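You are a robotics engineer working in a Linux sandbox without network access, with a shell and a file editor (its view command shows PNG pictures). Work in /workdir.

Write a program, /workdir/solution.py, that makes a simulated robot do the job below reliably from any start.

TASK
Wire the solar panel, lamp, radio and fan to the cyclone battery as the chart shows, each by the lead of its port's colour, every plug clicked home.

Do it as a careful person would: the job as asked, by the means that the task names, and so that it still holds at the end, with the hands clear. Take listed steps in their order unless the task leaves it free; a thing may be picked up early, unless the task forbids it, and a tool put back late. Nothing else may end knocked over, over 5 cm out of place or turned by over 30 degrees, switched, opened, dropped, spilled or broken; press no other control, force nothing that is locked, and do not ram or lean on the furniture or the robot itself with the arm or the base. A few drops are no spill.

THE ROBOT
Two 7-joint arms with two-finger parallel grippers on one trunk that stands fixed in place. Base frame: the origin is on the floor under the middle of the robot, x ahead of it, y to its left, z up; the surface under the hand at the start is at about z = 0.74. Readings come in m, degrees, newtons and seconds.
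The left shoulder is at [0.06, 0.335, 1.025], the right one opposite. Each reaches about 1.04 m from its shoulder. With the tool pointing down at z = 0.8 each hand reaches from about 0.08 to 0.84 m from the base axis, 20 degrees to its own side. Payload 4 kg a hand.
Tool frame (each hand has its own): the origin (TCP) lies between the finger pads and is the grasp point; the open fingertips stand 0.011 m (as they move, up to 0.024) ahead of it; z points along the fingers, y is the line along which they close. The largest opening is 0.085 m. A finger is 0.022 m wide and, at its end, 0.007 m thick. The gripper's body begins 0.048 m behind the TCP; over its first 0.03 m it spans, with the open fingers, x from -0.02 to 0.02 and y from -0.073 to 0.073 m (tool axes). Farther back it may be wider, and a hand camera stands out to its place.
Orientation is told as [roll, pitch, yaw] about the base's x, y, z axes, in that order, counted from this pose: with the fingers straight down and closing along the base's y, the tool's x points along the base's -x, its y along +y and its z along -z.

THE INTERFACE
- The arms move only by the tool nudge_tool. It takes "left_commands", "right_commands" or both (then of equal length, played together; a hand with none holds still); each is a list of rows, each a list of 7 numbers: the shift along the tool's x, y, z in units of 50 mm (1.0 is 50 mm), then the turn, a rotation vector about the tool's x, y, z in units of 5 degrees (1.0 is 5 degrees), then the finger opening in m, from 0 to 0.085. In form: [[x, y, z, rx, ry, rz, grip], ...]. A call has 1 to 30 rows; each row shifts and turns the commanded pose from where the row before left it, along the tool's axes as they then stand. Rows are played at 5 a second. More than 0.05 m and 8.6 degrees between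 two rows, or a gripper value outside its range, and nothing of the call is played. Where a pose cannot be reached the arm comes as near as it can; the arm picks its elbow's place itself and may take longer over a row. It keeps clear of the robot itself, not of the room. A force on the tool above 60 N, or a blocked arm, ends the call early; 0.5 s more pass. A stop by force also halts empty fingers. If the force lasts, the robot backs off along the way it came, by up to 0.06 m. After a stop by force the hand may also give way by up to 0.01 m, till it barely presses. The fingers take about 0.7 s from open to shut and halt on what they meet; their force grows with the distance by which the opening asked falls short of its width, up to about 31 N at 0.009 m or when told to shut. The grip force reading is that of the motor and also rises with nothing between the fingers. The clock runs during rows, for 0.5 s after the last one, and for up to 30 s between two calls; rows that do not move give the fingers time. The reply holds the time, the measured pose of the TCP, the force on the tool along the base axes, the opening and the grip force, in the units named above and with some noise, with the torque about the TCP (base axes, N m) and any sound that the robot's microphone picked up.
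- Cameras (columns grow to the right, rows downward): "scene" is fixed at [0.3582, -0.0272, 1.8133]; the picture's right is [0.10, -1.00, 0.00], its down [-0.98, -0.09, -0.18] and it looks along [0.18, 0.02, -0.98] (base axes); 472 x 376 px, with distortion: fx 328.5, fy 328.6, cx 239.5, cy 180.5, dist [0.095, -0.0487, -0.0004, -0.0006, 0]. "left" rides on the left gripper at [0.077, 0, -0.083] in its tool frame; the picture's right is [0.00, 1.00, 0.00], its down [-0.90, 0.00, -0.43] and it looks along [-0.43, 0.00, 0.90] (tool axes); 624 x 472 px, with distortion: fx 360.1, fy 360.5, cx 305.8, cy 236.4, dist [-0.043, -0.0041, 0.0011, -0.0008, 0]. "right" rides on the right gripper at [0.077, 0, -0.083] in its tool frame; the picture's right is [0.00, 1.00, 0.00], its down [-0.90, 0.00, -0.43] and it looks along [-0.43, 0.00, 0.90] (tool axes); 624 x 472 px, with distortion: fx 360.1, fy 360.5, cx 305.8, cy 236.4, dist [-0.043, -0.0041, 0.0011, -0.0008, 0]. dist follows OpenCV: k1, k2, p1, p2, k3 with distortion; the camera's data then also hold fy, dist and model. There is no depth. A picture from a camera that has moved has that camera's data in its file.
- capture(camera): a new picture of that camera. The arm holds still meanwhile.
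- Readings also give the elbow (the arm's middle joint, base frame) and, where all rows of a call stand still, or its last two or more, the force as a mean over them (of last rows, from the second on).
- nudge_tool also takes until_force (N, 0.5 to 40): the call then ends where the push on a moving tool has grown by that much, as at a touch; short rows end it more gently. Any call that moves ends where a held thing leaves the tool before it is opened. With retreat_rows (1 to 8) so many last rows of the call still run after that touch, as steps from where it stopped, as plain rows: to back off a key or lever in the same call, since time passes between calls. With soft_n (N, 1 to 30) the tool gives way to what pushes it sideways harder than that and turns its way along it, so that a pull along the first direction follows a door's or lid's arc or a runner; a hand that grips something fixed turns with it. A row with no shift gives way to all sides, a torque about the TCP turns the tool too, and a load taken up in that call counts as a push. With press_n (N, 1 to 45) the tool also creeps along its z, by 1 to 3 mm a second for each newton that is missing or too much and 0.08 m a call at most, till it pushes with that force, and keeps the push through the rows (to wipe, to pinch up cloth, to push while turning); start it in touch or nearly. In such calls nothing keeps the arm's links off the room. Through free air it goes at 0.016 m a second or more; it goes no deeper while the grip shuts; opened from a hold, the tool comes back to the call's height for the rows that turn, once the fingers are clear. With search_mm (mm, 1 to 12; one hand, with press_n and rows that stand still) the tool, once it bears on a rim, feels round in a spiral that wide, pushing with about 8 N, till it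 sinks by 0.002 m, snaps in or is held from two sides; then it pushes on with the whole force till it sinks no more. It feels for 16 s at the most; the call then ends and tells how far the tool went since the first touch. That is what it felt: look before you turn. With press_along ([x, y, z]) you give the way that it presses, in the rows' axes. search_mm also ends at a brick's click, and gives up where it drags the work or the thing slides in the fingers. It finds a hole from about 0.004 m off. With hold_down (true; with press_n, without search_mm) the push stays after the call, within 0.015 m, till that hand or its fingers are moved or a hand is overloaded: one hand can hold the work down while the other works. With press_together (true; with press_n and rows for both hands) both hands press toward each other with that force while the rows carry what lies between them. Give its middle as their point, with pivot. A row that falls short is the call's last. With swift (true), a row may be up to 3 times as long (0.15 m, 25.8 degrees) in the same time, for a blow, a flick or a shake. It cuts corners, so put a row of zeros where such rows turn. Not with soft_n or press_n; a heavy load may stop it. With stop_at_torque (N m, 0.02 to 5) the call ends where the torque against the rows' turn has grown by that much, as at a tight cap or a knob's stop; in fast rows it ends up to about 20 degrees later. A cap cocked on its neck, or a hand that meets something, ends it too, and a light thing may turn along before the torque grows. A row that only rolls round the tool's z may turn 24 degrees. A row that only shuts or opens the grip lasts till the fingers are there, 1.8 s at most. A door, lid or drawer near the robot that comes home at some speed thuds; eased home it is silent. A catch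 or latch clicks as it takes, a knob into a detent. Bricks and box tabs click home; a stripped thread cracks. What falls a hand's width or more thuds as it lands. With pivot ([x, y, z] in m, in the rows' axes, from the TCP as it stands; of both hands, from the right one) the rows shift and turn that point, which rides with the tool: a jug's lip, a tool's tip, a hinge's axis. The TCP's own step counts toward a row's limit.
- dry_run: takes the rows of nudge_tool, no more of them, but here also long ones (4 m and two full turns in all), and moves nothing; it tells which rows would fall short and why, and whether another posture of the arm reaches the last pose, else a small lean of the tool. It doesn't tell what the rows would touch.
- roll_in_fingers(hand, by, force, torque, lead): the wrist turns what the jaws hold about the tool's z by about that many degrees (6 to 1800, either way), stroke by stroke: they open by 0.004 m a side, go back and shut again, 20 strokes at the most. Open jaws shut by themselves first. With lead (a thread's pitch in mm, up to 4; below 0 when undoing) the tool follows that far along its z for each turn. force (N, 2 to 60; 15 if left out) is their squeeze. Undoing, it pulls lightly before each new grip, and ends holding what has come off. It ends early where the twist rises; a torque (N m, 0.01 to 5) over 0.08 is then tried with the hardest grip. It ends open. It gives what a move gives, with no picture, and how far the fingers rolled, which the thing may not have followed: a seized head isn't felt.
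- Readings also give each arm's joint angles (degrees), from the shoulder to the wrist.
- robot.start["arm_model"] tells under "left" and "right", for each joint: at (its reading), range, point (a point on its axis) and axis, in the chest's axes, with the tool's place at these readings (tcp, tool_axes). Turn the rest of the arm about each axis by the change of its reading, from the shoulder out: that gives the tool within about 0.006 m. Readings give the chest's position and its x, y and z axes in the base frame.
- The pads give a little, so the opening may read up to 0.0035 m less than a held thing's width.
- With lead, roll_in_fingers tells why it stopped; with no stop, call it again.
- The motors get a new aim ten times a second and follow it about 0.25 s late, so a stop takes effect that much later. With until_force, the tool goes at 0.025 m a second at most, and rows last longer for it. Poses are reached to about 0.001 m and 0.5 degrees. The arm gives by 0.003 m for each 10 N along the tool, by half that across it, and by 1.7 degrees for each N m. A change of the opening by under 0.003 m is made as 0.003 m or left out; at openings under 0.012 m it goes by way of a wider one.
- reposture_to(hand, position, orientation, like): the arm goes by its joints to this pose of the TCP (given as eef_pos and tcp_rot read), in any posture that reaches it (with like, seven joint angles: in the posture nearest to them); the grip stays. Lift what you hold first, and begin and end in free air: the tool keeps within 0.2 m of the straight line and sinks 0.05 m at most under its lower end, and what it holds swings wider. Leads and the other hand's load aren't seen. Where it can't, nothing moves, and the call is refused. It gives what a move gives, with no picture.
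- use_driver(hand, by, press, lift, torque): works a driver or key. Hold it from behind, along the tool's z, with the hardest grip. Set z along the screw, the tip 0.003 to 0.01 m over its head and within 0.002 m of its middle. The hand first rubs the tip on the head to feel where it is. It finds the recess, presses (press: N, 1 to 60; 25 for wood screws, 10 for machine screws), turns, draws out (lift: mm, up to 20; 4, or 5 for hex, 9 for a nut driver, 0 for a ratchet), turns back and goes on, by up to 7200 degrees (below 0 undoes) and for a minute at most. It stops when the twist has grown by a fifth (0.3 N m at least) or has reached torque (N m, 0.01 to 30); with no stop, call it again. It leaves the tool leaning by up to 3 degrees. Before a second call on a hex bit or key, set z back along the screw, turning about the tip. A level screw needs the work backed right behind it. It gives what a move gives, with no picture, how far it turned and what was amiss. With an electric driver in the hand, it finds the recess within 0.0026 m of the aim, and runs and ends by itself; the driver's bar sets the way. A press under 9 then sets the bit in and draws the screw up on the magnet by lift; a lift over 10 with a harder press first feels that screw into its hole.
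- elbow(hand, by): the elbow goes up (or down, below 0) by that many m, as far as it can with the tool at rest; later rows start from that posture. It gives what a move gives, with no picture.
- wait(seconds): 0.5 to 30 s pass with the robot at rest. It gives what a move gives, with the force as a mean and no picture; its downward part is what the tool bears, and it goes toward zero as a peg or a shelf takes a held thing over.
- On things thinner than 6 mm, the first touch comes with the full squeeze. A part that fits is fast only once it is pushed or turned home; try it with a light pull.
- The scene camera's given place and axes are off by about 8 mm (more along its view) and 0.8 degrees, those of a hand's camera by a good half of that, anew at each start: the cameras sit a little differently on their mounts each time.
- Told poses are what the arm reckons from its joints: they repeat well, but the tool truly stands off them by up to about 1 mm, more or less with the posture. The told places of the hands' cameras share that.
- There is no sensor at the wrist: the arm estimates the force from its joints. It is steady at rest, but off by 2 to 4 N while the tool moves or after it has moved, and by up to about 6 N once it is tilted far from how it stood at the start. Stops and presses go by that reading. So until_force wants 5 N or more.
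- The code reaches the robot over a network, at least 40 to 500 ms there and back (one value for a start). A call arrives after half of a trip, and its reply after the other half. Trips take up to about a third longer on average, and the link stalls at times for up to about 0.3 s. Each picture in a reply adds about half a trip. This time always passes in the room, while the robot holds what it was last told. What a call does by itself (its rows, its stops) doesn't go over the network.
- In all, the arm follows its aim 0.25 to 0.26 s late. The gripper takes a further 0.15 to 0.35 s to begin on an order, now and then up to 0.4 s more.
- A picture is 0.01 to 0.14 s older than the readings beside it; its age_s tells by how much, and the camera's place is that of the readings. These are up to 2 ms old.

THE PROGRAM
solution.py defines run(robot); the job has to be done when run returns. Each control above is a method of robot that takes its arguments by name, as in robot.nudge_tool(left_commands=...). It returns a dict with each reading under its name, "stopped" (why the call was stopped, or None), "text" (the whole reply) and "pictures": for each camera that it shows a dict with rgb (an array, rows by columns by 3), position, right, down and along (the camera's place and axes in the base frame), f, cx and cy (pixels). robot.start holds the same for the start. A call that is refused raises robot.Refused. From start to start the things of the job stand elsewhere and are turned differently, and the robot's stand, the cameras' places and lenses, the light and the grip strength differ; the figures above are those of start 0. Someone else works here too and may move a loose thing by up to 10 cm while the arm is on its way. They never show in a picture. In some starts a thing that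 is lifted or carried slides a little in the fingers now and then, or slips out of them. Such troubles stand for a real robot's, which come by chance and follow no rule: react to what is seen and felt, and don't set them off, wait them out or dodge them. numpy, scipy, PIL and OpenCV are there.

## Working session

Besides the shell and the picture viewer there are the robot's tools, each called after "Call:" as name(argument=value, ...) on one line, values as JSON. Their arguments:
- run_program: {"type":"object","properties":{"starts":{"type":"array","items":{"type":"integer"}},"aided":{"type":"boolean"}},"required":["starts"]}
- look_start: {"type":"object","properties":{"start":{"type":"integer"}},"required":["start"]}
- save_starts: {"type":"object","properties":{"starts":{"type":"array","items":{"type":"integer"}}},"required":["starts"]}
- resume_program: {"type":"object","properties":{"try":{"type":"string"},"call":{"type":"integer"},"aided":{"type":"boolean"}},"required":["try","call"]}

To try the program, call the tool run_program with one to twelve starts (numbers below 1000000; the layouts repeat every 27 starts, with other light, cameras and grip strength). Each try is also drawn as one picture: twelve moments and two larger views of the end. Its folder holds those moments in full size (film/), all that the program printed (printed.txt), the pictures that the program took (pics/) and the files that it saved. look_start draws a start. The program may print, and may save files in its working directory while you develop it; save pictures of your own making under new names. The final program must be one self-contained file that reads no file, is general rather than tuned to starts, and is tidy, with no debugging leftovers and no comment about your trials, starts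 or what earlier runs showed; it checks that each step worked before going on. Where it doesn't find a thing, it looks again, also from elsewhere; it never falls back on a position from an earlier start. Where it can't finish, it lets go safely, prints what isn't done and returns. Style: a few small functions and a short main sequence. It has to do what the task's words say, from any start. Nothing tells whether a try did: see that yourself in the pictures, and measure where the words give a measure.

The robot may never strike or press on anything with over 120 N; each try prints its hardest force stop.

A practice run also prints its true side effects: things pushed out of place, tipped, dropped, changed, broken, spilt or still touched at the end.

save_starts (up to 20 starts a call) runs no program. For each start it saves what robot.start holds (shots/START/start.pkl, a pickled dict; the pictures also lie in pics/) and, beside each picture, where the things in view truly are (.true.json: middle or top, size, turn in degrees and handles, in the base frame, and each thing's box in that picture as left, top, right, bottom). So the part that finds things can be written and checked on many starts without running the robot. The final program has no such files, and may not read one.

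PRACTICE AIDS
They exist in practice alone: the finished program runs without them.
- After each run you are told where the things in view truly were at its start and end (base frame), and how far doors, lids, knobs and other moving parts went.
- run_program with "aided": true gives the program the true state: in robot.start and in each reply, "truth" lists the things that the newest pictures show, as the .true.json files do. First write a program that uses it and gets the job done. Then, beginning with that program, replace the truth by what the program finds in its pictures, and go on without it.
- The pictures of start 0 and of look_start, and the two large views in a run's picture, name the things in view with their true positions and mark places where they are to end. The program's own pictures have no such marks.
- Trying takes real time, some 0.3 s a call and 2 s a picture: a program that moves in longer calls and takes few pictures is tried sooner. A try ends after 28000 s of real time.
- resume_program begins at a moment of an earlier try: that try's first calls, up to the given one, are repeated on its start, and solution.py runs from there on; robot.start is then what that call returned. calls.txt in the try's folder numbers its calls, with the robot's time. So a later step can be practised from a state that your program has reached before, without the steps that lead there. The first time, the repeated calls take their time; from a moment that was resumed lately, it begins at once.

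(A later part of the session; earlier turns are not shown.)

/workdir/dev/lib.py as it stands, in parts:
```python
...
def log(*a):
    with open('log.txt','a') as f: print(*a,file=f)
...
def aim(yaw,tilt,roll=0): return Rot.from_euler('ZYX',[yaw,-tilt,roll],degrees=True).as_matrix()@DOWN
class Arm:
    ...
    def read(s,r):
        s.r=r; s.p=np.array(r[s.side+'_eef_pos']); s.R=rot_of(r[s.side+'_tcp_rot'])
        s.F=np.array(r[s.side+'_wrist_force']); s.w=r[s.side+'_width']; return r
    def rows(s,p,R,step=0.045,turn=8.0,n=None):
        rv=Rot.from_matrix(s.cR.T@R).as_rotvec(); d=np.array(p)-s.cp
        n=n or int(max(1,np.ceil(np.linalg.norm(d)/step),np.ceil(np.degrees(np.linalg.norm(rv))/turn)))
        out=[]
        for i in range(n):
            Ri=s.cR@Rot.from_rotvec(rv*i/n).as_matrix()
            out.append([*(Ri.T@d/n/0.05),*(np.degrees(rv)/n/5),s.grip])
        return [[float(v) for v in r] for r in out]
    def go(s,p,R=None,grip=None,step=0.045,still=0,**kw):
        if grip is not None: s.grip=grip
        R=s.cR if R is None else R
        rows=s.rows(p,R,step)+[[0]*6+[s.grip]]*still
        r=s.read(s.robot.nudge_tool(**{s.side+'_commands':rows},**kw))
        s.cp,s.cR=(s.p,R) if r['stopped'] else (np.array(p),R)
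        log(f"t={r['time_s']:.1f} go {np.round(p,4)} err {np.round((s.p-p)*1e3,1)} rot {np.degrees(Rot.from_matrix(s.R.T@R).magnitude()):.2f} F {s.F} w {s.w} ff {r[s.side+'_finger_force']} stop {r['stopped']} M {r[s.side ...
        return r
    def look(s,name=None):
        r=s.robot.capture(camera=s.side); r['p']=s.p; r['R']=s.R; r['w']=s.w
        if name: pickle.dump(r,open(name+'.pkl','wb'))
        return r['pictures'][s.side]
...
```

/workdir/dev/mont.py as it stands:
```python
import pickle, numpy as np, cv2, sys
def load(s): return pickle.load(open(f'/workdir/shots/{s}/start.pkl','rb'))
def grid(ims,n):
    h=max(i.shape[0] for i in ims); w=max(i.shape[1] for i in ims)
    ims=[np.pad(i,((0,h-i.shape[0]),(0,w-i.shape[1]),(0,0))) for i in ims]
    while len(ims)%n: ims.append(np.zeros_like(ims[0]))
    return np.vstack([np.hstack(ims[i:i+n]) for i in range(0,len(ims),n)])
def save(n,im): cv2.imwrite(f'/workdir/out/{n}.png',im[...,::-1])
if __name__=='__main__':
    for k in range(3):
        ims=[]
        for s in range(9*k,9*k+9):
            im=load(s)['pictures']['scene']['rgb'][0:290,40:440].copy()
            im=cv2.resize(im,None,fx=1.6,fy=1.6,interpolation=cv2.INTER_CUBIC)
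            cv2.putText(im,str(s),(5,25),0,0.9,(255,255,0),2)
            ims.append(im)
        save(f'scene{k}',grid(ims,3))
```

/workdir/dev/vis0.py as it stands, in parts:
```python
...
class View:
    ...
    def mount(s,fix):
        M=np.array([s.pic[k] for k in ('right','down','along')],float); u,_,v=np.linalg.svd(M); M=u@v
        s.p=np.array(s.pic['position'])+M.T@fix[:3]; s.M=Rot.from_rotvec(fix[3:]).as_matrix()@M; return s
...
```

```bash
cd /workdir; grep -m1 -o 'stop stopped.*' runs/008_start1/log.txt; cat > solution.py <<'E'
import sys,os; sys.path.insert(0,'/workdir/dev')
from lib import *
from vis0 import *
def dv(y): return np.array([np.cos(y),np.sin(y),0])
def show(r,*n): log('      ',[(t['name'],t['centre'],t['yaw'],t['tilt']) for t in r['truth'] if t['name'] in n])
def run(robot):
    A={s:Arm(robot,s) for s in('left','right')}
    T={t['name']:t for t in robot.start['truth']}
    for s,g in(('left',1),('right',-1)):
        A[s].go([.38,g*.3,1.1],aim(0,10),still=1); T.update({t['name']:t for t in robot.capture(camera=s)['truth']})
    for s,g in(('left',1),('right',-1)): A[s].go([.42,g*.45,1.15],aim(0,0))
    for name,s,g in [('cyclone battery','left',1),('storm lamp','left',1),('solar panel','left',1),('storm radio','right',-1),('battery fan','right',-1)]:
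        a=A[s]; t=T[name]; port=np.array([*t['centre'][:2],.782])-.05*dv(np.radians(t['yaw']+90)); R=aim(0,15); tip=R@[-.011,0,.024]
        a.go(port-tip+[-.05,0,.25],R,grip=0); a.go(port-tip+[-.04,0,.04],R); a.look(); r=a.go(port-tip+[-.012,0,0],R,still=2); log('>>',name,t['centre'],t['yaw']); 
        for F in (6,12,20,30):
            r=a.go(port-tip+[.055,0,0],R,step=.005,until_force=F); log('>>',F,(a.p+tip-port).round(4),[(t['centre'],t['yaw'],t['tilt']) for t in r['truth'] if t['name']==name])
            a.go(a.p-[.004,0,0])
        a.go(a.p+[-.03,0,.04]); a.go(a.p+[-.03,0,.25])
        if name in('solar panel',): a.go([.42,g*.45,1.15],aim(0,0))
E
```

```text
stop stopped in row 4 (left hand): the force on the tool changed by as much as was asked; the commanded pose now lies on the row's line, as far along as the tool got M [-0.56, -0.27, 0.0] []
```

Call:
run_program(starts=[1,7], aided=true)

```text
start 1: the program ran to its end; ended at 138 s after 77 calls; force stops 0; side effects: none; picture: runs/009_start1/film.png
truly, at the start (base frame, m): red lead middle [0.367, 0.181, 0.743]; red plug middle [0.494, 0.036, 0.746], turned -87.0 degrees; red plug middle [0.464, 0.346, 0.746], turned -87.0 degrees; yellow lead middle [0.374, 0.166, 0.743]; yellow plug middle [0.424, 0.086, 0.746], turned -113.0 degrees; yellow plug middle [0.457, 0.192, 0.746], turned -114.0 degrees; blue lead middle [0.376, -0.126, 0.743]; blue plug middle [0.464, -0.081, 0.746], turned -100.0 degrees; blue plug middle [0.431, -0.202, 0.746], turned -100.0 degrees; green lead middle [0.329, -0.221, 0.742]; green plug middle [0.393, -0.036, 0.746], turned -72.0 degrees; green plug middle [0.48, -0.346, 0.746], turned -72.0 degrees; storm radio middle [0.574, -0.195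, 0.808], turned -84.0 degrees; battery fan middle [0.587, -0.348, 0.838], turned -94.0 degrees; storm lamp middle [0.572, 0.174, 0.827], turned -81.0 degrees; cyclone battery middle [0.605, 0.0, 0.835], turned -90.0 degrees
truly, at the end (base frame, m): red lead middle [0.367, 0.181, 0.743]; red plug middle [0.494, 0.036, 0.746], turned -87.0 degrees; red plug middle [0.464, 0.346, 0.746], turned -87.0 degrees; yellow lead middle [0.374, 0.166, 0.743]; yellow plug middle [0.424, 0.086, 0.746], turned -113.0 degrees; yellow plug middle [0.457, 0.192, 0.746], turned -114.0 degrees; blue lead middle [0.376, -0.126, 0.743]; blue plug middle [0.464, -0.081, 0.746], turned -100.0 degrees; blue plug middle [0.431, -0.202, 0.746], turned -100.0 degrees; green lead middle [0.329, -0.221, 0.742]; green plug middle [0.393, -0.036, 0.746], turned -72.0 degrees; green plug middle [0.48, -0.346, 0.746], turned -72.0 degrees; battery fan middle [0.606, -0.348, 0.838], turned -90.0 degrees; storm radio middle [0.606, -0.191, 0.808], turned -90.0 degrees

start 7: the program crashed; ended at 23 s after 13 calls; force stops 0; side effects: none; picture: runs/009_start7/film.png
truly, at the start (base frame, m): red lead middle [0.294, 0.149, 0.743]; red plug middle [0.423, 0.007, 0.746], turned -85.0 degrees; red plug middle [0.387, 0.316, 0.746], turned -86.0 degrees; yellow lead middle [0.315, 0.153, 0.743]; yellow plug middle [0.39, 0.097, 0.746], turned -93.0 degrees; yellow plug middle [0.383, 0.207, 0.746], turned -93.0 degrees; blue lead middle [0.318, -0.138, 0.743]; blue plug middle [0.396, -0.077, 0.746], turned -88.0 degrees; blue plug middle [0.387, -0.201, 0.746], turned -88.0 degrees; green lead middle [0.316, -0.195, 0.743]; green plug middle [0.426, -0.033, 0.746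], turned -87.0 degrees; green plug middle [0.429, -0.354, 0.746], turned -87.0 degrees; storm lamp middle [0.538, 0.158, 0.827], turned -92.0 degrees; storm radio middle [0.553, -0.202, 0.808], turned -88.0 degrees; solar panel middle [0.523, 0.326, 0.862], turned -87.0 degrees; cyclone battery middle [0.532, -0.006, 0.835], turned -94.0 degrees
truly, at the end (base frame, m): red lead middle [0.294, 0.149, 0.743]; red plug middle [0.423, 0.007, 0.746], turned -85.0 degrees; red plug middle [0.387, 0.316, 0.746], turned -86.0 degrees; yellow lead middle [0.315, 0.153, 0.743]; yellow plug middle [0.39, 0.097, 0.746], turned -93.0 degrees; yellow plug middle [0.383, 0.207, 0.746], turned -93.0 degrees; blue lead middle [0.318, -0.138, 0.743]; blue plug middle [0.396, -0.077, 0.746], turned -88.0 degrees; blue plug middle [0.387, -0.201, 0.746], turned -88.0 degrees; green lead middle [0.316, -0.195, 0.743]; green plug middle [0.426, -0.033, 0.746], turned -87.0 degrees; green plug middle [0.429, -0.354, 0.746], turned -87.0 degrees; cyclone battery middle [0.532, -0.006, 0.835], turned -94.0 degrees; storm lamp middle [0.538, 0.158, 0.827], turned -92.0 degrees; battery fan middle [0.535, -0.351, 0.838], turned -106.0 degrees; wiring chart middle [0.844, 0.0, 1.005], turned -90.0 degrees
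Traceback (most recent call last):
  File "solution.py", line 16, in run
    r=a.go(port-tip+[.055,0,0],R,step=.005,until_force=F); log('>>',F,(a.p+tip-port).round(4),[(t['centre'],t['yaw'],t['tilt']) for t in r['truth'] if t['name']==name])
  File "/workdir/dev/lib.py", line 26, in go
    r=s.read(s.robot.nudge_tool(**{s.side+'_commands':rows},**kw))
             ~~~~~~~~~~~~~~~~~~^^^^^^^^^^^^^^^^^^^^^^^^^^^^^^^^^^
Refused: the rows must be a list of 1 to 30 entries
```

```bash
cd /workdir; grep -h '>>' runs/009_start*/log.txt
```

```text
>> cyclone battery [0.605, 0.0, 0.835] -90.0
>> 6 [0.0006 0.0358 0.0389] [([0.605, 0.0, 0.835], -90.0, 0)]
>> 12 [0.0002 0.0348 0.0369] [([0.605, 0.0, 0.835], -90.0, 0)]
>> 20 [0.0005 0.0349 0.0376] [([0.605, 0.0, 0.835], -90.0, 0)]
>> 30 [0.0004 0.0348 0.0374] [([0.605, 0.0, 0.835], -90.0, 0)]
>> storm lamp [0.572, 0.174, 0.827] -81.0
>> 6 [-0.0017  0.0342  0.0358] [([0.572, 0.174, 0.827], -81.0, 0)]
>> 12 [-0.0019  0.0346  0.0358] [([0.572, 0.174, 0.827], -81.0, 0)]
>> 20 [-0.0016  0.0336  0.0369] [([0.572, 0.174, 0.827], -81.0, 0)]
>> 30 [-0.0015  0.0337  0.0377] [([0.572, 0.174, 0.827], -81.0, 0)]
>> solar panel [0.595, 0.338, 0.862] -94.0
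>> 6 [-0.0048  0.0346  0.0355] [([0.595, 0.338, 0.862], -94.0, 0)]
>> 12 [-0.0043  0.0347  0.035 ] [([0.595, 0.338, 0.862], -94.0, 0)]
>> 20 [-0.004   0.0365  0.035 ] [([0.595, 0.338, 0.862], -94.0, 0)]
>> 30 [-0.005   0.0369  0.0353] [([0.595, 0.338, 0.862], -94.0, 0)]
>> storm radio [0.574, -0.195, 0.808] -84.0
>> 6 [0.0001 0.0003 0.0007] [([0.574, -0.195, 0.808], -84.0, 0)]
>> 12 [0.0004 0.0008 0.0009] [([0.576, -0.195, 0.808], -84.0, 0)]
>> 20 [ 0.003   0.0009 -0.0002] [([0.581, -0.195, 0.808], -85.0, 0)]
>> 30 [ 0.0326  0.0065 -0.0022] [([0.606, -0.191, 0.808], -90.0, 0)]
>> battery fan [0.587, -0.348, 0.838] -94.0
>> 6 [ 0.0007 -0.0001  0.0011] [([0.587, -0.348, 0.838], -94.0, 0)]
>> 12 [ 0.0009 -0.0012 -0.    ] [([0.589, -0.347, 0.838], -94.0, 0)]
>> 20 [ 0.0111 -0.0002  0.0005] [([0.603, -0.347, 0.838], -94.0, 0)]
>> 30 [ 0.0202  0.0002 -0.0006] [([0.606, -0.348, 0.838], -90.0, 0)]
>> cyclone battery [0.532, -0.006, 0.835] -94.0
>> 6 [0.0392 0.0307 0.1806] [([0.532, -0.006, 0.835], -94.0, 0)]
```

```bash
cd /workdir; head -8 runs/009_start1/log.txt | cut -c1-330; echo; head -12 runs/009_start7/log.txt | cut -c1-330
```

```text
t=1.6 go [0.38 0.3  1.1 ] err [-0.1  0.5  0.2] rot 0.21 F [0.2 0.8 0. ] w 0.0853 ff 0.1 stop None M [0.0, 0.03, 0.02] []
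t=4.2 go [ 0.38 -0.3   1.1 ] err [ 0.2  0.1 -0.2] rot 0.22 F [-0.3  0.  -0.7] w 0.0853 ff 0.1 stop None M [0.17, 0.09, 0.29] []
t=7.4 go [0.42 0.45 1.15] err [-0.3  0.  -0.6] rot 0.17 F [ 0.4  1.1 -0.5] w 0.0853 ff 0.0 stop None M [-0.33, 0.07, 0.01] []
t=10.2 go [ 0.42 -0.45  1.15] err [-0.2  0.   0.4] rot 0.41 F [1.5 0.3 0.5] w 0.0853 ff 0.1 stop None M [0.05, 0.28, 0.02] []
t=13.8 go [0.4882 0.     1.0523] err [-4.  33.9  7.5] rot 1.23 F [0.5 1.4 0.8] w 0.0 ff 29.3 stop None M [-0.26, -0.01, 0.01] []
t=15.6 go [0.4982 0.     0.8423] err [-7.  35.2 39.7] rot 1.38 F [1.5 1.3 0.1] w 0.0 ff 29.7 stop None M [-0.23, 0.03, -0.01] []
t=17.4 go [0.5262 0.     0.8023] err [-7.8 35.1 38.9] rot 1.38 F [-0.4  0.5  1. ] w 0.0 ff 29.7 stop None M [-0.24, 0.02, 0.13] []
>> cyclone battery [0.605, 0.0, 0.835] -90.0

t=1.7 go [0.38 0.3  1.1 ] err [ 0.1 -0.7  0.5] rot 0.13 F [-0.5 -0.4 -2.1] w 0.0851 ff 0.0 stop None M [0.07, -0.05, -0.1] []
t=4.3 go [ 0.38 -0.3   1.1 ] err [-0.2  0.1 -0.3] rot 0.32 F [ 1.8 -0.7  1.6] w 0.0851 ff 0.1 stop None M [-0.02, 0.42, 0.12] []
t=7.7 go [0.42 0.45 1.15] err [ 0.2 -0.3  0.1] rot 0.28 F [-2.4  0.1 -0.6] w 0.0851 ff 0.0 stop None M [-0.01, -0.26, -0.02] []
t=10.7 go [ 0.42 -0.45  1.15] err [ 0.  -0.6 -0.7] rot 0.42 F [-0.8 -0.9 -0.4] w 0.0851 ff 0.1 stop None M [0.08, -0.06, -0.04] []
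t=14.0 go [ 0.4153 -0.0025  1.0523] err [ 0.3 27.6  6.1] rot 0.82 F [-0.7  0.2 -2.2] w 0.0 ff 28.1 stop None M [-0.07, 0.03, 0.09] []
t=15.2 go [ 0.4253 -0.0025  0.8423] err [ -7.8  28.4 170.6] rot 0.80 F [-1.1 -1.  -0.7] w 0.0 ff 27.9 stop None M [0.17, -0.1, 0.05] []
t=16.8 go [ 0.4533 -0.0025  0.8023] err [-14.8  29.  180.3] rot 0.94 F [-1.6  0.9 -2.7] w 0.0 ff 28.3 stop None M [-0.11, -0.21, -0.04] []
>> cyclone battery [0.532, -0.006, 0.835] -94.0
t=21.0 go [ 0.5203 -0.0025  0.8023] err [-15.8  30.7 180.6] rot 1.35 F [-1.  -1.8 -1.9] w 0.0 ff 28.2 stop None M [0.18, -0.2, 0.16] []
>> 6 [0.0392 0.0307 0.1806] [([0.532, -0.006, 0.835], -94.0, 0)]
t=23.0 go [0.5005 0.0282 0.9829] err [-13.   30.9 180.2] rot 1.07 F [ 0.  -1.4 -2.4] w 0.0 ff 28.4 stop None M [0.21, -0.1, -0.03] []
```

```bash
cd /workdir; cat > solution.py <<'E'
import sys,os; sys.path.insert(0,'/workdir/dev')
from lib import *
def run(robot):
    A={s:Arm(robot,s) for s in('left','right')}
    def st(a,r): log('   ',r[a.side+'_joint angles'],r[a.side+'_elbow'],[l for l in r['text'].split('\n') if not l.startswith(('left_','right_','chest','time'))])
    for s,g in(('left',1),('right',-1)): st(A[s],A[s].go([.38,g*.3,1.1],aim(0,10),still=1))
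    for s,g in(('left',1),('right',-1)): st(A[s],A[s].go([.42,g*.45,1.15],aim(0,0)))
    a=A['left']; R=aim(0,15)
    for p in ([0.4153,-0.0025,1.0523],[0.4253,-0.0025,0.8423]):
        log(robot.dry_run(left_commands=a.rows(p,R,n=1))['text'])
        st(a,a.go(p,R)); a.cp,a.cR=a.p,a.R
    r=robot.reposture_to(hand='left',position=[0.4253,-0.0025,0.9],orientation=[0,-15,0],like=[28,45,-44,101,71,54,70]); a.read(r); st(a,r); log(r['time_s'],a.p)
E
```

```text
(no output)
```

Call:
run_program(starts=[7])

```text
start 7: the program ran to its end; ended at 23 s after 9 calls; force stops 0; side effects: none; picture: runs/010_start7/film.png
truly, at the start (base frame, m): red lead middle [0.294, 0.149, 0.743]; red plug middle [0.423, 0.007, 0.746], turned -85.0 degrees; red plug middle [0.387, 0.316, 0.746], turned -86.0 degrees; yellow lead middle [0.315, 0.153, 0.743]; yellow plug middle [0.39, 0.097, 0.746], turned -93.0 degrees; yellow plug middle [0.383, 0.207, 0.746], turned -93.0 degrees; blue lead middle [0.318, -0.138, 0.743]; blue plug middle [0.396, -0.077, 0.746], turned -88.0 degrees; blue plug middle [0.387, -0.201, 0.746], turned -88.0 degrees; green lead middle [0.316, -0.195, 0.743]; green plug middle [0.426, -0.033, 0.746], turned -87.0 degrees; green plug middle [0.429, -0.354, 0.746], turned -87.0 degrees; storm lamp middle [0.538, 0.158, 0.827], turned -92.0 degrees; storm radio middle [0.553, -0.202, 0.808], turned -88.0 degrees; solar panel middle [0.523, 0.326, 0.862], turned -87.0 degrees; cyclone battery middle [0.532, -0.006, 0.835], turned -94.0 degrees
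truly, at the end (base frame, m): red lead middle [0.294, 0.149, 0.743]; red plug middle [0.423, 0.007, 0.746], turned -85.0 degrees; red plug middle [0.387, 0.316, 0.746], turned -86.0 degrees; yellow lead middle [0.315, 0.153, 0.743]; yellow plug middle [0.39, 0.097, 0.746], turned -93.0 degrees; yellow plug middle [0.383, 0.207, 0.746], turned -93.0 degrees; blue lead middle [0.318, -0.138, 0.743]; blue plug middle [0.396, -0.077, 0.746], turned -88.0 degrees; blue plug middle [0.387, -0.201, 0.746], turned -88.0 degrees; green lead middle [0.316, -0.195, 0.743]; green plug middle [0.426, -0.033, 0.746], turned -87.0 degrees; green plug middle [0.429, -0.354, 0.746], turned -87.0 degrees; cyclone battery middle [0.532, -0.006, 0.835], turned -94.0 degrees; storm lamp middle [0.538, 0.158, 0.827], turned -92.0 degrees; storm radio middle [0.553, -0.202, 0.808], turned -88.0 degrees; solar panel middle [0.523, 0.326, 0.862], turned -87.0 degrees
```

```bash
cd /workdir; cut -c1-520 runs/010_start7/log.txt
```

```text
t=1.7 go [0.38 0.3  1.1 ] err [ 0.1 -0.7  0.5] rot 0.13 F [-0.5 -0.4 -2.1] w 0.0851 ff 0.0 stop None M [0.07, -0.05, -0.1] []
    [-5.3, -5.8, -10.1, 102.6, -0.2, 73.2, 175.1] [0.016, 0.331, 1.4431] ["left joints allow a turn about the tool's z of: [0.0, -360.0]"]
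t=3.9 go [ 0.38 -0.3   1.1 ] err [ 0.3  0.3 -0.4] rot 0.22 F [-0.2  0.6 -0.1] w 0.0851 ff 0.0 stop None M [-0.19, 0.05, 0.0] []
    [-3.8, -5.8, -8.6, 102.8, -0.2, 73.0, 175.2] [0.016, -0.333, 1.443] ["right joints allow a turn about the tool's z of: [360.0, 0.0]"]
t=6.9 go [0.42 0.45 1.15] err [ 0.  -0.7  0. ] rot 0.22 F [-0.4 -1.  -1.7] w 0.0851 ff 0.0 stop None M [0.14, 0.05, 0.05] []
    [104.0, -26.5, 90.2, 79.2, 26.9, 99.7, 171.2] [0.1151, 0.5031, 1.4039] ["left joints allow a turn about the tool's z of: [30.0, -360.0]"]
t=9.8 go [ 0.42 -0.45  1.15] err [ 0.4  0.2 -0.8] rot 0.22 F [-0.4  0.8  0.4] w 0.0851 ff 0.2 stop None M [-0.13, -0.04, 0.0] []
    [103.9, -26.7, 89.9, 79.3, 27.1, 99.5, 171.0] [0.115, -0.5051, 1.4029] ["right joints allow a turn about the tool's z of: [360.0, -30.0]"]
left hand would fall short: row 1 (row 1: joint 1 at its end (1 is at the shoulder); short by 0.029 m and 1.0 degrees; another posture of the arm reaches the last pose)
t=13.5 go [ 0.4153 -0.0025  1.0523] err [ 0.1 27.2  5.9] rot 1.21 F [-3.   0.4 -1.8] w 0.0851 ff 0.0 stop None M [-0.1, -0.44, -0.02] []
    [175.5, -36.4, 93.9, 89.9, 50.0, 85.9, 96.9] [0.305, 0.3368, 1.3671] ['left hand out of reach, approached as far as the arm can: row 11 (row 11: joint 1 at its end (1 is at the shoulder); short by 0.028 m and 1.0 degrees)', "left joints allow a turn about the tool's z of: [80.0, -270.0]"]
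left hand would fall short: row 1 (row 1: joint 1 at its end (1 is at the shoulder); short by 0.197 m and 1.0 degrees; another posture of the arm reaches the last pose)
t=14.8 go [ 0.4253 -0.0025  0.8423] err [ -8.   26.3 200. ] rot 0.87 F [-1.  -0.2 -1.9] w 0.0851 ff 0.0 stop None M [0.15, -0.24, 0.04] []
    [175.3, -41.1, 89.3, 92.4, 55.4, 87.6, 91.9] [0.3319, 0.341, 1.346] ['left hand out of reach, approached as far as the arm can: row 1 (row 1: joint 1 at its end (1 is at the shoulder); short by 0.028 m and 0.0 degrees)', "left joints allow a turn about the tool's z of: [80.0, -270.0]"]
    [13.1, 41.8, -59.2, 100.2, 57.5, 62.4, 85.8] [0.3311, 0.2759, 1.3419] []
23.1 [ 0.4254 -0.002   0.8998]
```

```bash
cd /workdir; cat > dev/kin.py <<'E'
import sys,json; sys.path.insert(0,'/workdir/dev')
from mont import *
from lib import aim
from scipy.spatial.transform import Rotation as Rot
from scipy.optimize import least_squares
D=load(0); CH=np.array(D['chest position'])
NOM=np.array([10,40,-55,105,60,55,85.])
def fk(h,q,full=False):
    m=D['arm_model'][h]; R=np.eye(3); t=np.zeros(3); pts=[]; ax=[]
    for a,p,d in zip(m['axis'],m['point'],np.radians(q-np.array(m['at']))):
        a=np.array(a); p=np.array(p); pts.append(R@p+t+CH); ax.append(R@a)
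        Ri=cv2.Rodrigues(a*d)[0]; t=t+R@(p-Ri@p); R=R@Ri
    P,Q=R@m['tcp']+t+CH,R@np.array(m['tool_axes']).T
    return (P,Q,np.array(pts),np.array(ax)) if full else (P,Q)
def ik(h,p,R,q0=NOM,pref=NOM):
    lo,hi=np.array(D['arm_model'][h]['range']).T; lo=lo+2; hi=hi-2; lo[1]=5
    def f(q):
        P,Q=fk(h,q); return np.r_[(P-p)*1e3,cv2.Rodrigues(Q@R.T)[0].ravel()*300,(q-pref)*.003]
    def J(q):
        P,Q,pts,ax=fk(h,q,True); k=np.pi/180
        return np.vstack([np.cross(ax,P-pts).T*1e3*k,ax.T*300*k,np.eye(7)*.003])
    r=least_squares(f,np.clip(q0,lo+.1,hi-.1),J,bounds=(lo,hi),max_nfev=60); return r.x,np.linalg.norm(r.fun[:6])
def things(s):
    T={}
    for c in ['scene','left','right']:
        for t in json.load(open(f'/workdir/shots/{s}/pics/000_{c}.true.json'))['things']: T[(t['name'],tuple(t['centre']))]=t
    return list(T.values())
if __name__=='__main__':
    np.set_printoptions(suppress=True,linewidth=200,precision=0)
    for x in(.31,.36,.42,.5,.62):
      for y in(-.15,0,.15,.25,.33,.45):
        out=[]
        for yaw in(-35,0,35):
            for th in(25,20,15,10,5,0,-5):
                q,e=ik('left',np.array([x,y,.768]),aim(yaw,th))
                if e<1: break
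            out.append(f"{th if e<1 else 'X':>3} {str(q):38s} ez{fk('left',q,True)[2][3][2]:.2f}")
        print(x,f'{y:5}',' '.join(out))
E
python3 dev/kin.py
```

```text
0.31 -0.15  25 [ 39.  56. -49. 109.  94.  51.  69.]   ez1.26  25 [ 52.  57. -41.  96.  75.  61.  49.]   ez1.26  25 [ 59.  60. -32.  78.  54.  72.  36.]   ez1.24
0.31     0  25 [ 22.  55. -57. 134. 111.  55.  53.]   ez1.27  25 [ 37.  51. -48. 124.  89.  58.  31.]   ez1.29  25 [ 48.  50. -35. 109.  63.  59.  22.]   ez1.30
0.31  0.15  10 [ -5.  50. -60. 141.  95.  42.  84.]   ez1.30  15 [  6.  50. -59. 142.  97.  53.  37.]   ez1.30  25 [ 34.  44. -37. 135.  80.  51.   5.]   ez1.33
0.31  0.25   0 [-26.  52. -65. 139.  78.  47. 115.]   ez1.29   0 [-17.  41. -48. 139.  72.  31.  87.]   ez1.34   5 [-10.  40. -45. 142.  82.  31.  38.]   ez1.35
0.31  0.33   0 [-44.  54. -68. 141.  80.  49. 129.]   ez1.28   0 [-32.  39. -44. 142.  74.  27. 103.]   ez1.35   0 [-26.  36. -35. 142.  69.  21.  73.]   ez1.37
0.31  0.45  20 [-91.  60. -68. 143.  93.  33. 166.]   ez1.24   5 [-55.  36. -36. 141.  80.  18. 127.]   ez1.37   5 [-46.  34. -28. 142.  82.  16.  87.]   ez1.38
0.36 -0.15  25 [ 35.  57. -48. 105.  93.  48.  77.]   ez1.26  25 [ 46.  58. -43.  92.  76.  61.  55.]   ez1.25  25 [ 56.  61. -29.  74.  53.  70.  43.]   ez1.23
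0.36     0  25 [ 14.  57. -58. 129. 110.  53.  65.]   ez1.26  25 [ 31.  52. -47. 120.  90.  56.  39.]   ez1.29  25 [ 42.  51. -34. 105.  64.  59.  28.]   ez1.29
0.36  0.15  20 [-13.  57. -65. 143. 113.  51.  77.]   ez1.26  25 [  7.  56. -59. 143. 107.  65.  30.]   ez1.27  25 [ 26.  45. -37. 130.  81.  51.  15.]   ez1.32
0.36  0.25  10 [-30.  50. -60. 140.  93.  38. 111.]   ez1.30  10 [-18.  43. -50. 140.  94.  35.  68.]   ez1.33  25 [  3.  51. -51. 143.  97.  61.   9.]   ez1.30
0.36  0.33  10 [-49.  52. -63. 140.  91.  39. 130.]   ez1.29  10 [-34.  42. -47. 142.  99.  30.  81.]   ez1.34  10 [-19.  37. -35. 141.  90.  27.  48.]   ez1.36
0.36  0.45  25 [-73.  44. -38. 138. 118.   1. 142.]   ez1.33  15 [-28.  32.   1. 143.  42. -11. 166.]   ez1.38  15 [-51.  43. -46. 143. 107.  36.  56.]   ez1.34
0.42 -0.15  25 [ 30.  59. -48.  99.  90.  45.  88.]   ez1.25  25 [ 41.  60. -43.  87.  77.  60.  64.]   ez1.24  25 [ 51.  63. -31.  68.  55.  72.  50.]   ez1.22
0.42     0  25 [  9.  56. -55. 122. 107.  45.  77.]   ez1.27  25 [ 29.  50. -40. 114.  88.  49.  50.]   ez1.30  25 [ 37.  53. -34.  99.  65.  59.  37.]   ez1.28
0.42  0.15  25 [-19.  59. -63. 138. 119.  48.  83.]   ez1.25  25 [  1.  53. -55. 135. 108.  57.  43.]   ez1.28  25 [ 18.  47. -39. 123.  81.  53.  26.]   ez1.31
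0.42  0.25  25 [-41.  59. -63. 142. 122.  41.  98.]   ez1.25  20 [-17.  47. -49. 139. 112.  41.  55.]   ez1.32  25 [  1.  47. -43. 134.  95.  53.  23.]   ez1.31
0.42  0.33  25 [-56.  56. -59. 140. 119.  29. 117.]   ez1.26  20 [-37.  49. -54. 141. 116.  41.  68.]   ez1.30  25 [-15.  46. -43. 140. 107.  51.  25.]   ez1.32
0.42  0.45  25 [-56.  41. -25. 130. 116.  -8. 137.]   ez1.34  25 [-18.  37.  13. 142.  43. -28. 164.]   ez1.36  25 [-36.  43. -35. 141. 124.  40.  35.]   ez1.33
0.5 -0.15  25 [ 24.  62. -49.  89.  84.  44. 104.]   ez1.23  25 [ 37.  62. -40.  78.  74.  58.  76.]   ez1.22  25 [ 52.  66. -19.  57.  45.  69.  64.]   ez1.20
0.5     0  25 [  7.  55. -47. 111.  98.  35.  95.]   ez1.27  25 [ 21.  54. -41. 104.  86.  49.  65.]   ez1.28  25 [ 31.  57. -35.  89.  66.  62.  48.]   ez1.26
0.5  0.15  25 [-19.  55. -54. 124. 110.  33.  99.]   ez1.27  25 [ -1.  50. -45. 123. 103.  45.  59.]   ez1.30  25 [ 12.  50. -38. 111.  79.  53.  41.]   ez1.30
0.5  0.25  25 [-35.  53. -53. 127. 110.  26. 112.]   ez1.28  25 [-20.  51. -50. 130. 113.  44.  64.]   ez1.29  25 [ -2.  48. -38. 121.  90.  48.  40.]   ez1.31
0.5  0.33  25 [-44.  49. -44. 126. 102.  13. 130.]   ez1.30  25 [-33.  50. -48. 132. 119.  37.  70.]   ez1.30  25 [-13.  46. -36. 126.  98.  43.  42.]   ez1.32
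0.5  0.45  25 [-39.  42. -12. 118. 123. -18. 120.]   ez1.34  25 [-55.  51. -49. 127. 115.  28.  95.]   ez1.29  25 [-31.  44. -32. 127. 109.  34.  51.]   ez1.33
0.62 -0.15  25 [ 21.  69. -49.  68.  72.  46. 131.]   ez1.18  25 [ 34.  69. -38.  57.  67.  58.  98.]   ez1.18  25 [ 45.  80. -36.  25.  62.  83.  82.]   ez1.10
0.62     0  25 [  6.  59. -42.  90.  73.  31. 130.]   ez1.24  25 [ 16.  60. -39.  85.  77.  47.  88.]   ez1.24  25 [ 25.  65. -39.  68.  68.  67.  66.]   ez1.20
0.62  0.15  25 [-14.  56. -44. 102.  77.  24. 138.]   ez1.26  25 [ -3.  55. -41. 102.  88.  39.  86.]   ez1.27  25 [  9.  57. -36.  90.  73.  55.  63.]   ez1.26
0.62  0.25  25 [-28.  56. -46. 104.  71.  22. 154.]   ez1.26  25 [-16.  53. -41. 108.  93.  33.  91.]   ez1.28  25 [ -2.  53. -34.  99.  78.  47.  65.]   ez1.28
0.62  0.33  25 [-42.  61. -55. 103.  71.  29. 167.]   ez1.23  25 [-26.  52. -39. 109.  93.  27.  99.]   ez1.29  25 [-11.  51. -32. 103.  81.  41.  69.]   ez1.29
0.62  0.45   X [-40.  88. -95.  79.  92.  99. 173.]   ez1.04  25 [-40.  52. -38. 106.  82.  21. 124.]   ez1.29  25 [-25.  50. -30. 104.  83.  33.  80.]   ez1.30
```

```bash
cd /workdir; cat > dev/core.py <<'E'
import cv2
import numpy as np
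from scipy.ndimage import map_coordinates
from scipy.optimize import least_squares
from scipy.spatial.transform import Rotation

TABLE = 0.74
PORT_Z = TABLE + 0.042
RING = (0.0069, 0.01365)
RADIUS = 0.0065
BODY = (0.0, RADIUS, -0.028, RADIUS)
BOOT = (-0.028, 0.0047, -0.040, 0.003)
CORD = (-0.040, 0.003, -0.050, 0.003)
HUES = {"red": (-3, 16), "yellow": (52, 16), "blue": (221, 20), "green": (140, 30)}
UP = np.array([0.0, 0.0, 1.0])


def turned(yaw=0.0, pitch=0.0, roll=0.0):
    return Rotation.from_euler("ZYX", [yaw, -pitch, roll], degrees=True).as_matrix()


class Thing:
    def __init__(self, at, axes):
        self.at, self.axes = np.array(at, float), axes

    @property
    def yaw(self):
        return np.degrees(np.arctan2(self.axes[1, 0], self.axes[0, 0]))

    def point(self, local):
        return self.at + np.asarray(local) @ self.axes.T

    def moved(self, step):
        return Thing(self.point(step[:3]), self.axes @ turned(step[3], step[4]))


class View:
    def __init__(self, picture, mount):
        self.picture = picture
        self.lens = np.array([[picture["f"], 0, picture["cx"]], [0, picture["fy"], picture["cy"]], [0, 0, 1.0]])
        self.dist = np.array(picture["dist"], float)
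        self.remount(mount)
        rgb = cv2.GaussianBlur(picture["rgb"].astype(np.float32), (0, 0), 0.6)
        grey = np.median(rgb[: len(rgb) // 2].reshape(-1, 3), axis=0) + 1
        self.hsv = cv2.cvtColor(rgb / grey, cv2.COLOR_RGB2HSV)

    def remount(self, mount):
        axes = np.array([self.picture[k] for k in ("right", "down", "along")], float)
        self.at = self.picture["position"] + mount[:3] @ axes
        self.axes = Rotation.from_rotvec(mount[3:]).as_matrix() @ axes

    def project(self, points):
        q = (np.asarray(points) - self.at) @ self.axes.T
        x, y = (q[..., i] / np.maximum(q[..., 2], 1e-3) for i in (0, 1))
        k1, k2, p1, p2, k3 = self.dist
        r = np.minimum(x * x + y * y, 2.0)
        gain = 1 + r * (k1 + r * (k2 + r * k3))
        flat = np.stack([x * gain + 2 * p1 * x * y + p2 * (r + 2 * x * x),
                         y * gain + 2 * p2 * x * y + p1 * (r + 2 * y * y)], -1)
        return flat * np.diag(self.lens)[:2] + self.lens[:2, 2]

    def cast(self, pixel, z):
        x, y = cv2.undistortPoints(np.array([[pixel]], float), self.lens, self.dist)[0, 0]
        ray = np.array([x, y, 1.0]) @ self.axes
        return self.at + ray * (z - self.at[2]) / ray[2]

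    def tint(self, colour):
        hue, width = HUES[colour]
        off = np.abs((self.hsv[..., 0] - hue + 180) % 360 - 180) / width
        chroma = self.hsv[..., 1] * self.hsv[..., 2] * np.clip(3 - 2 * off, 0, 1)
        near = cv2.dilate(chroma, np.ones((5, 5)))
        vivid = cv2.dilate(self.hsv[..., 1] * (off < 1) * (chroma > 0.12), np.ones((5, 5)))
        return chroma / (near + 0.04) * np.clip((vivid - 0.3) / 0.1, 0, 1)


def sample(image, pixels):
    return map_coordinates(image, [pixels[..., 1], pixels[..., 0]], order=1)


def circle(x, radius, n=32):
    angle = np.linspace(0, 2 * np.pi, n, endpoint=False)
    return np.c_[np.full(n, x), radius * np.cos(angle), radius * np.sin(angle)]


def normals(along):
    return along[:, ::-1] * [1, -1] / np.linalg.norm(along, axis=1, keepdims=True)


def ring_outline(view, ring):
    points, out = [], []
    for radius, sign in zip(RING, (-1, 1)):
        rim = circle(0, radius, 48)
        pixels = view.project(ring.point(rim))
        normal = normals(np.roll(pixels, -1, 0) - np.roll(pixels, 1, 0))
        points.append(rim)
        out.append(normal * sign * np.sign(normal[0] @ (pixels[0] - pixels.mean(0))))
    return np.vstack(points), np.vstack(out)


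def hull(view, plug, part):
    rims = np.vstack([circle(*part[:2]), circle(*part[2:])])
    pixels = view.project(plug.point(rims)).astype(np.float32)
    order = cv2.convexHull(pixels, returnPoints=False)[:, 0]
    return rims[order], pixels[order]


def plug_outline(view, plug):
    hulls = [hull(view, plug, part) for part in (BODY, BOOT, CORD)]
    points, out = [], []
    for rims, pixels in hulls[:2]:
        sides = np.roll(pixels, -1, 0) - pixels
        ends = np.r_[0, np.cumsum(np.linalg.norm(sides, axis=1))]
        index, share = np.divmod(np.interp(np.arange(0.5, ends[-1], 1.5), ends, np.arange(len(ends))), 1)
        for i, t, normal in zip(index.astype(int), share, normals(sides[index.astype(int)])):
            outside = tuple(map(float, pixels[i] + t * sides[i] + 1.5 * normal))
            if all(cv2.pointPolygonTest(other, outside, False) < 0 for _, other in hulls):
                points.append(rims[i] + t * (rims[(i + 1) % len(rims)] - rims[i]))
                out.append(normal)
    return np.array(points), np.array(out)


def edge_offsets(tint, pixels, out, reach):
    steps = np.arange(-reach - 1.5, reach + 1.6, 0.5)
    profile = sample(tint, pixels[:, None] + out[:, None] * steps[:, None])
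    drop = profile[:, :-6] - profile[:, 6:]
    best = np.argmax(drop - 0.1 * np.abs(steps[3:-3]) / reach, axis=1)
    window = np.take_along_axis(profile, best[:, None] + np.arange(7), axis=1)
    fall = np.maximum(-np.diff(window, axis=1), 0) + 1e-6
    return steps[best] + fall @ np.arange(0.25, 3, 0.5) / fall.sum(1), drop.max(1) > 0.4


def fit(view, tint, outline, guess, spread, reaches=(8, 5, 3, 2)):
    spread, x = np.array(spread, float), np.zeros(5)
    for reach in reaches:
        thing = guess.moved(x * spread)
        points, out = outline(view, thing)
        pixels = view.project(thing.point(points))
        offset, found = edge_offsets(tint, pixels, out, reach)
        slope = np.array([((view.project(guess.moved((x + 0.01 * e) * spread).point(points)) - pixels) * out).sum(1)
                          for e in np.eye(5)]).T / 0.01
        step = np.zeros(5)
        for scale in reach * np.array([1, 0.5, 0.3, 0.25, 0.25]):
            weight = found * 0.3 / (1 + ((offset - slope @ step) / scale) ** 2) ** 2
            step = np.linalg.solve(slope.T @ (slope * weight[:, None]) + np.eye(5), slope.T @ (weight * offset) - x)
        x = x + step
    return guess.moved(x * spread), np.mean(found & (np.abs(offset - slope @ step) < 1.0))
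E
cat > dev/t5.py <<'E'
import sys; sys.path.insert(0,'/workdir/dev')
import core; from core import *
from mont import *
np.set_printoptions(suppress=True,linewidth=200,precision=2)
x,_=pickle.load(open('runs/008_start1/cal.pkl','rb')); print(x*1e3)
def V(f): return View(pickle.load(open(f,'rb'))['pictures']['left'],x[:6])
def P(c,yaw): R=turned(yaw+90); return Thing(np.array([*c,.7465])+R[:,0]*.015,R)
Y1,Y2,R1=P((.457,.192),-114),P((.424,.086),-113),P((.494,.036),-87)
cases=[('005_start1/a4','yellow',Y1),('005_start1/a4','yellow',Y2),('005_start1/a5','yellow',Y1),('005_start1/a1','yellow',Y1),('005_start1/a6','yellow',Y1),('005_start1/a6','red',R1),('007_start1/g0','red',R1),('008_start1/g0','yellow',Y2),('005_start1/a0','red',R1),('005_start1/a0','yellow',Y1)]
cases=[(V(f'runs/{f}.pkl'),c,p) for f,c,p in cases]; cases=[(v,v.tint(c),p) for v,c,p in cases]
def setd(d):
    L,B,r0,r1,R=d*1e-3; core.BODY=(0,R,-L,R); core.BOOT=(-L,r0,-L-B,r1); core.CORD=(-L-B,.003,-L-B-.01,.003)
def res(d,show=False):
    setd(d); out=[]; ims=[]
    for v,t,p in cases:
        q,sc=fit(v,t,plug_outline,p,[.01,.01,.001,10,1])
        pts,n=plug_outline(v,q); uv=v.project(q.point(pts)); o,f=edge_offsets(t,uv,n,2); out.append(np.mean(np.where(f,np.minimum(o*o,2),2)))
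        if show:
            print((q.at-p.at)@p.axes*1e3,round(q.yaw-p.yaw,1),round(sc,2),round(out[-1],2))
            c=uv.mean(0).astype(int); M=np.array([[3,0,180-3*c[0]],[0,3,180-3*c[1]]],float); im=cv2.warpAffine(v.picture['rgb'],M,(360,360),flags=cv2.INTER_CUBIC)
            for u in uv: cv2.circle(im,tuple((u*3+M[:,2]).round().astype(int)),1,(0,255,255),-1)
            ims.append(im[::-1,::-1])
    if show: save('a',grid(ims,5))
    return np.mean(out)
from scipy.optimize import minimize
d0=np.array([28,12,4.7,3,6.5])
r=minimize(res,d0,method='Nelder-Mead',options=dict(maxfev=120,initial_simplex=np.vstack([d0,d0+np.diag([2,2,.5,.5,.3])]))); print(r.x,r.fun); res(r.x,True)
E
time python3 dev/t5.py
```

```text
[  0.29  -0.54  14.56  -2.64  -7.74   4.33   0.   781.91]
[27.09 13.01  4.74  2.85  6.5 ] 0.19966893837011385
[-0.22 -1.27 -0.13] -0.3 0.92 0.17
[ 0.14 -1.31 -0.14] -0.6 0.76 0.52
[ 0.44 -1.    0.1 ] -0.2 0.84 0.34
[-0.34 -0.95 -0.23] -0.3 0.97 0.05
[-0.26 -1.14 -0.2 ] -0.5 0.9 0.22
[ 0.38 -1.63 -0.11] 0.2 0.83 0.34
[-0.36 -0.67 -0.1 ] 0.4 0.99 0.07
[-0.27 -0.48 -0.23] -0.0 0.92 0.17
[-0.18 -0.84 -0.09] 0.2 0.99 0.06
[-0.48 -1.24 -0.09] -0.4 0.99 0.04
real	0m14.163s
user	0m14.077s
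sys	0m0.204s
```

View /workdir/out/a.png

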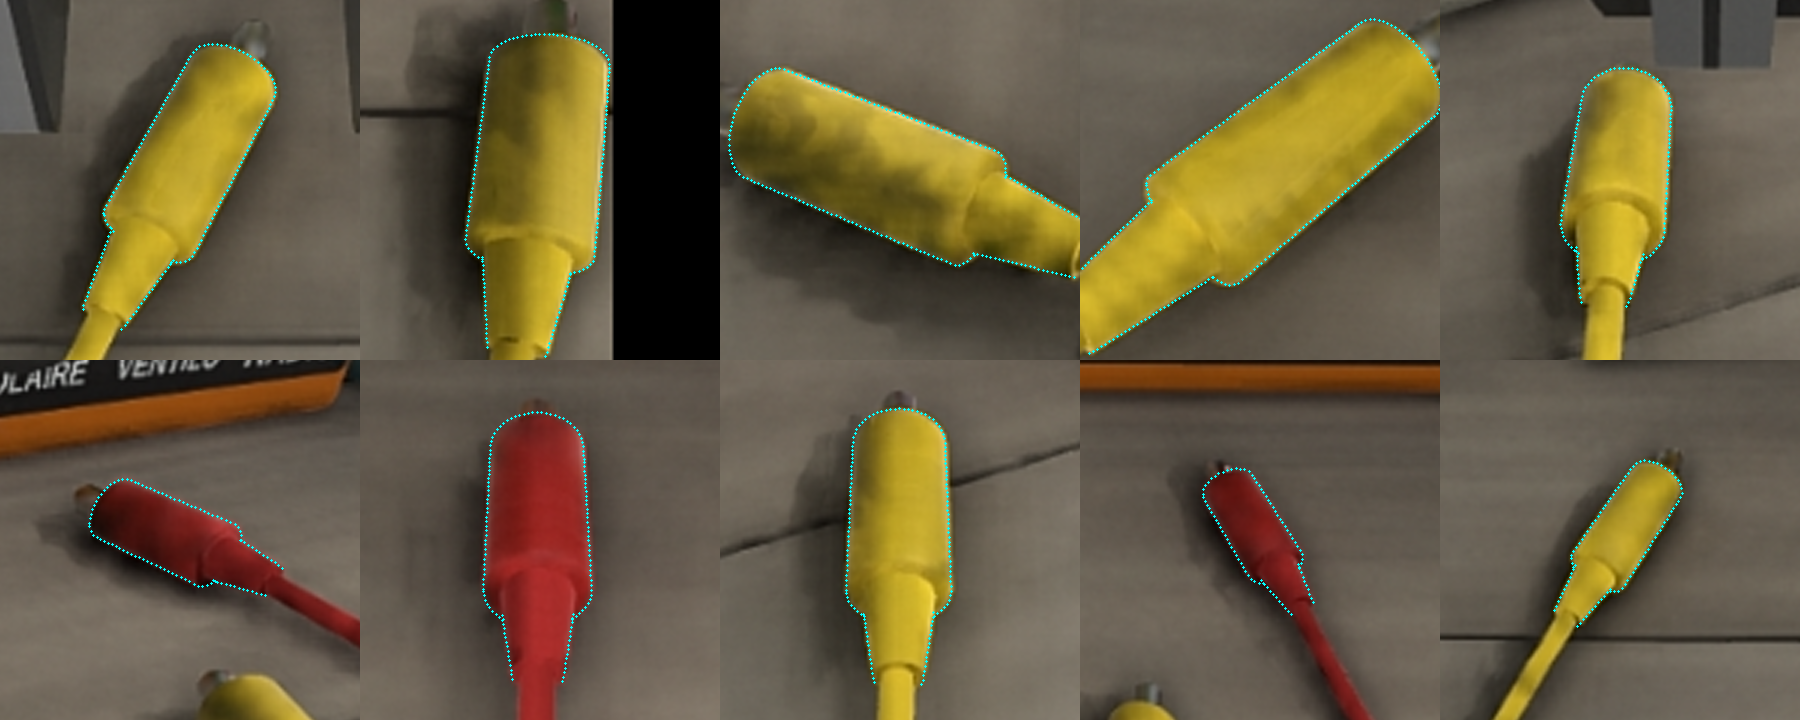

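```bash
cd /workdir; sed -i 's/^BODY = .*/BODY = (0.0, RADIUS, -0.0271, RADIUS)/; s/^BOOT = .*/BOOT = (-0.0271, 0.00475, -0.040, 0.00285)/' dev/core.py; cat > dev/t6.py <<'E'
import sys; sys.path.insert(0,'/workdir/dev')
import core; from core import *
from mont import *
np.set_printoptions(suppress=True,linewidth=200,precision=2)
x,PP=pickle.load(open('runs/007_start1/cal.pkl','rb'))
def L(f): r=pickle.load(open(f'runs/{f}.pkl','rb')); return View(r['pictures']['left'],x[:6]),r
def P(c,yaw): R=turned(yaw+90); return Thing(np.array([*c,.7465])+R[:,0]*.015,R)
ims=[]
def draw(v,q,t=None):
    pts,n=plug_outline(v,q); uv=v.project(q.point(pts))
    c=uv.mean(0).astype(int); M=np.array([[3,0,150-3*c[0]],[0,3,180-3*c[1]]],float)
    src=v.picture['rgb'] if t is None else np.dstack([(t*255).astype(np.uint8)]*3)
    im=cv2.warpAffine(src,M,(300,360),flags=cv2.INTER_CUBIC)
    for u in uv: cv2.circle(im,tuple((u*3+M[:,2]).round().astype(int)),1,(0,255,255),-1)
    ims.append(im[::-1,::-1])
for run,col,p in(('007_start1','red',P((.494,.036),-87)),('008_start1','yellow',P((.424,.086),-113))):
    v,r=L(run+'/g0'); p,_=fit(v,v.tint(col),plug_outline,p,[.01,.01,.0003,10,.3])
    v,r=L(run+'/g2'); rel=Thing(r['R'].T@(p.at-r['p']),r['R'].T@p.axes)
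    for f in('g2','g3','g4'):
        v,r=L(run+'/'+f); g=Thing(r['p']+r['R']@rel.at,r['R']@rel.axes); t=v.tint(col)
        for sp in([.002,.002,.0015,2,5],[.02,.002,.02,2,20]):
            q,sc=fit(v,t,plug_outline,g,sp); print(run,f,(q.at-g.at)@g.axes*1e3,'tip',(q.point([.0095,0,0])-g.point([.0095,0,0]))@g.axes*1e3,Rotation.from_matrix(g.axes.T@q.axes).as_rotvec(degrees=True),round(sc,2))
        draw(v,q)
        if f=='g4': draw(v,q,t)
    port=Thing([.5557,.0232,.782],turned(0)) if col=='red' else Thing([.5326,.166,.782],turned(9))
    v,r=L(run+'/h2'); t=v.tint(col); q,sc=fit(v,t,plug_outline,port,[.005,.001,.001,2,2]); print('seated',(q.at-port.at)@port.axes*1e3,sc); draw(v,q); draw(v,q,t)
save('a',grid(ims,6))
E
python3 dev/t6.py
```

```text
007_start1 g2 [-0.19 -0.63  0.03] tip [-0.19 -0.62 -0.01] [-0.    0.24  0.08] 0.71
007_start1 g2 [-0.9  -0.6   0.31] tip [-0.9  -0.58  0.19] [-0.    0.77  0.13] 0.71
007_start1 g3 [-0.46 -0.55  0.06] tip [-0.46 -0.54  0.01] [-0.    0.31  0.07] 0.62
007_start1 g3 [-1.24 -0.54  0.36] tip [-1.24 -0.53  0.2 ] [-0.    0.96  0.06] 0.64
007_start1 g4 [-0.35 -0.34  0.49] tip [-0.35 -0.34  0.42] [-0.    0.43  0.04] 0.55
007_start1 g4 [-1.9  -0.35  1.12] tip [-1.91 -0.35  0.86] [ 0.    1.57 -0.  ] 0.56
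seated [-1.13 -0.98 -0.15] 0.6453900709219859
008_start1 g2 [0.14 0.35 0.2 ] tip [0.14 0.39 0.04] [-0.    0.93  0.24] 0.59
008_start1 g2 [-5.06  0.45  2.51] tip [-5.12  0.5   1.49] [-0.02  6.15  0.33] 0.63
008_start1 g3 [-0.11 -0.03  0.06] tip [-0.11  0.02 -0.01] [-0.    0.43  0.28] 0.62
008_start1 g3 [-5.19  0.07  2.34] tip [-5.24  0.13  1.44] [-0.02  5.42  0.38] 0.68
008_start1 g4 [-0.34 -0.57  0.02] tip [-0.35 -0.62 -0.17] [ 0.    1.11 -0.32] 0.58
008_start1 g4 [-3.37 -0.64  1.35] tip [-3.39 -0.7   0.65] [ 0.02  4.22 -0.42] 0.58
seated [-6.71  0.2  -0.29] 0.8064516129032258
```

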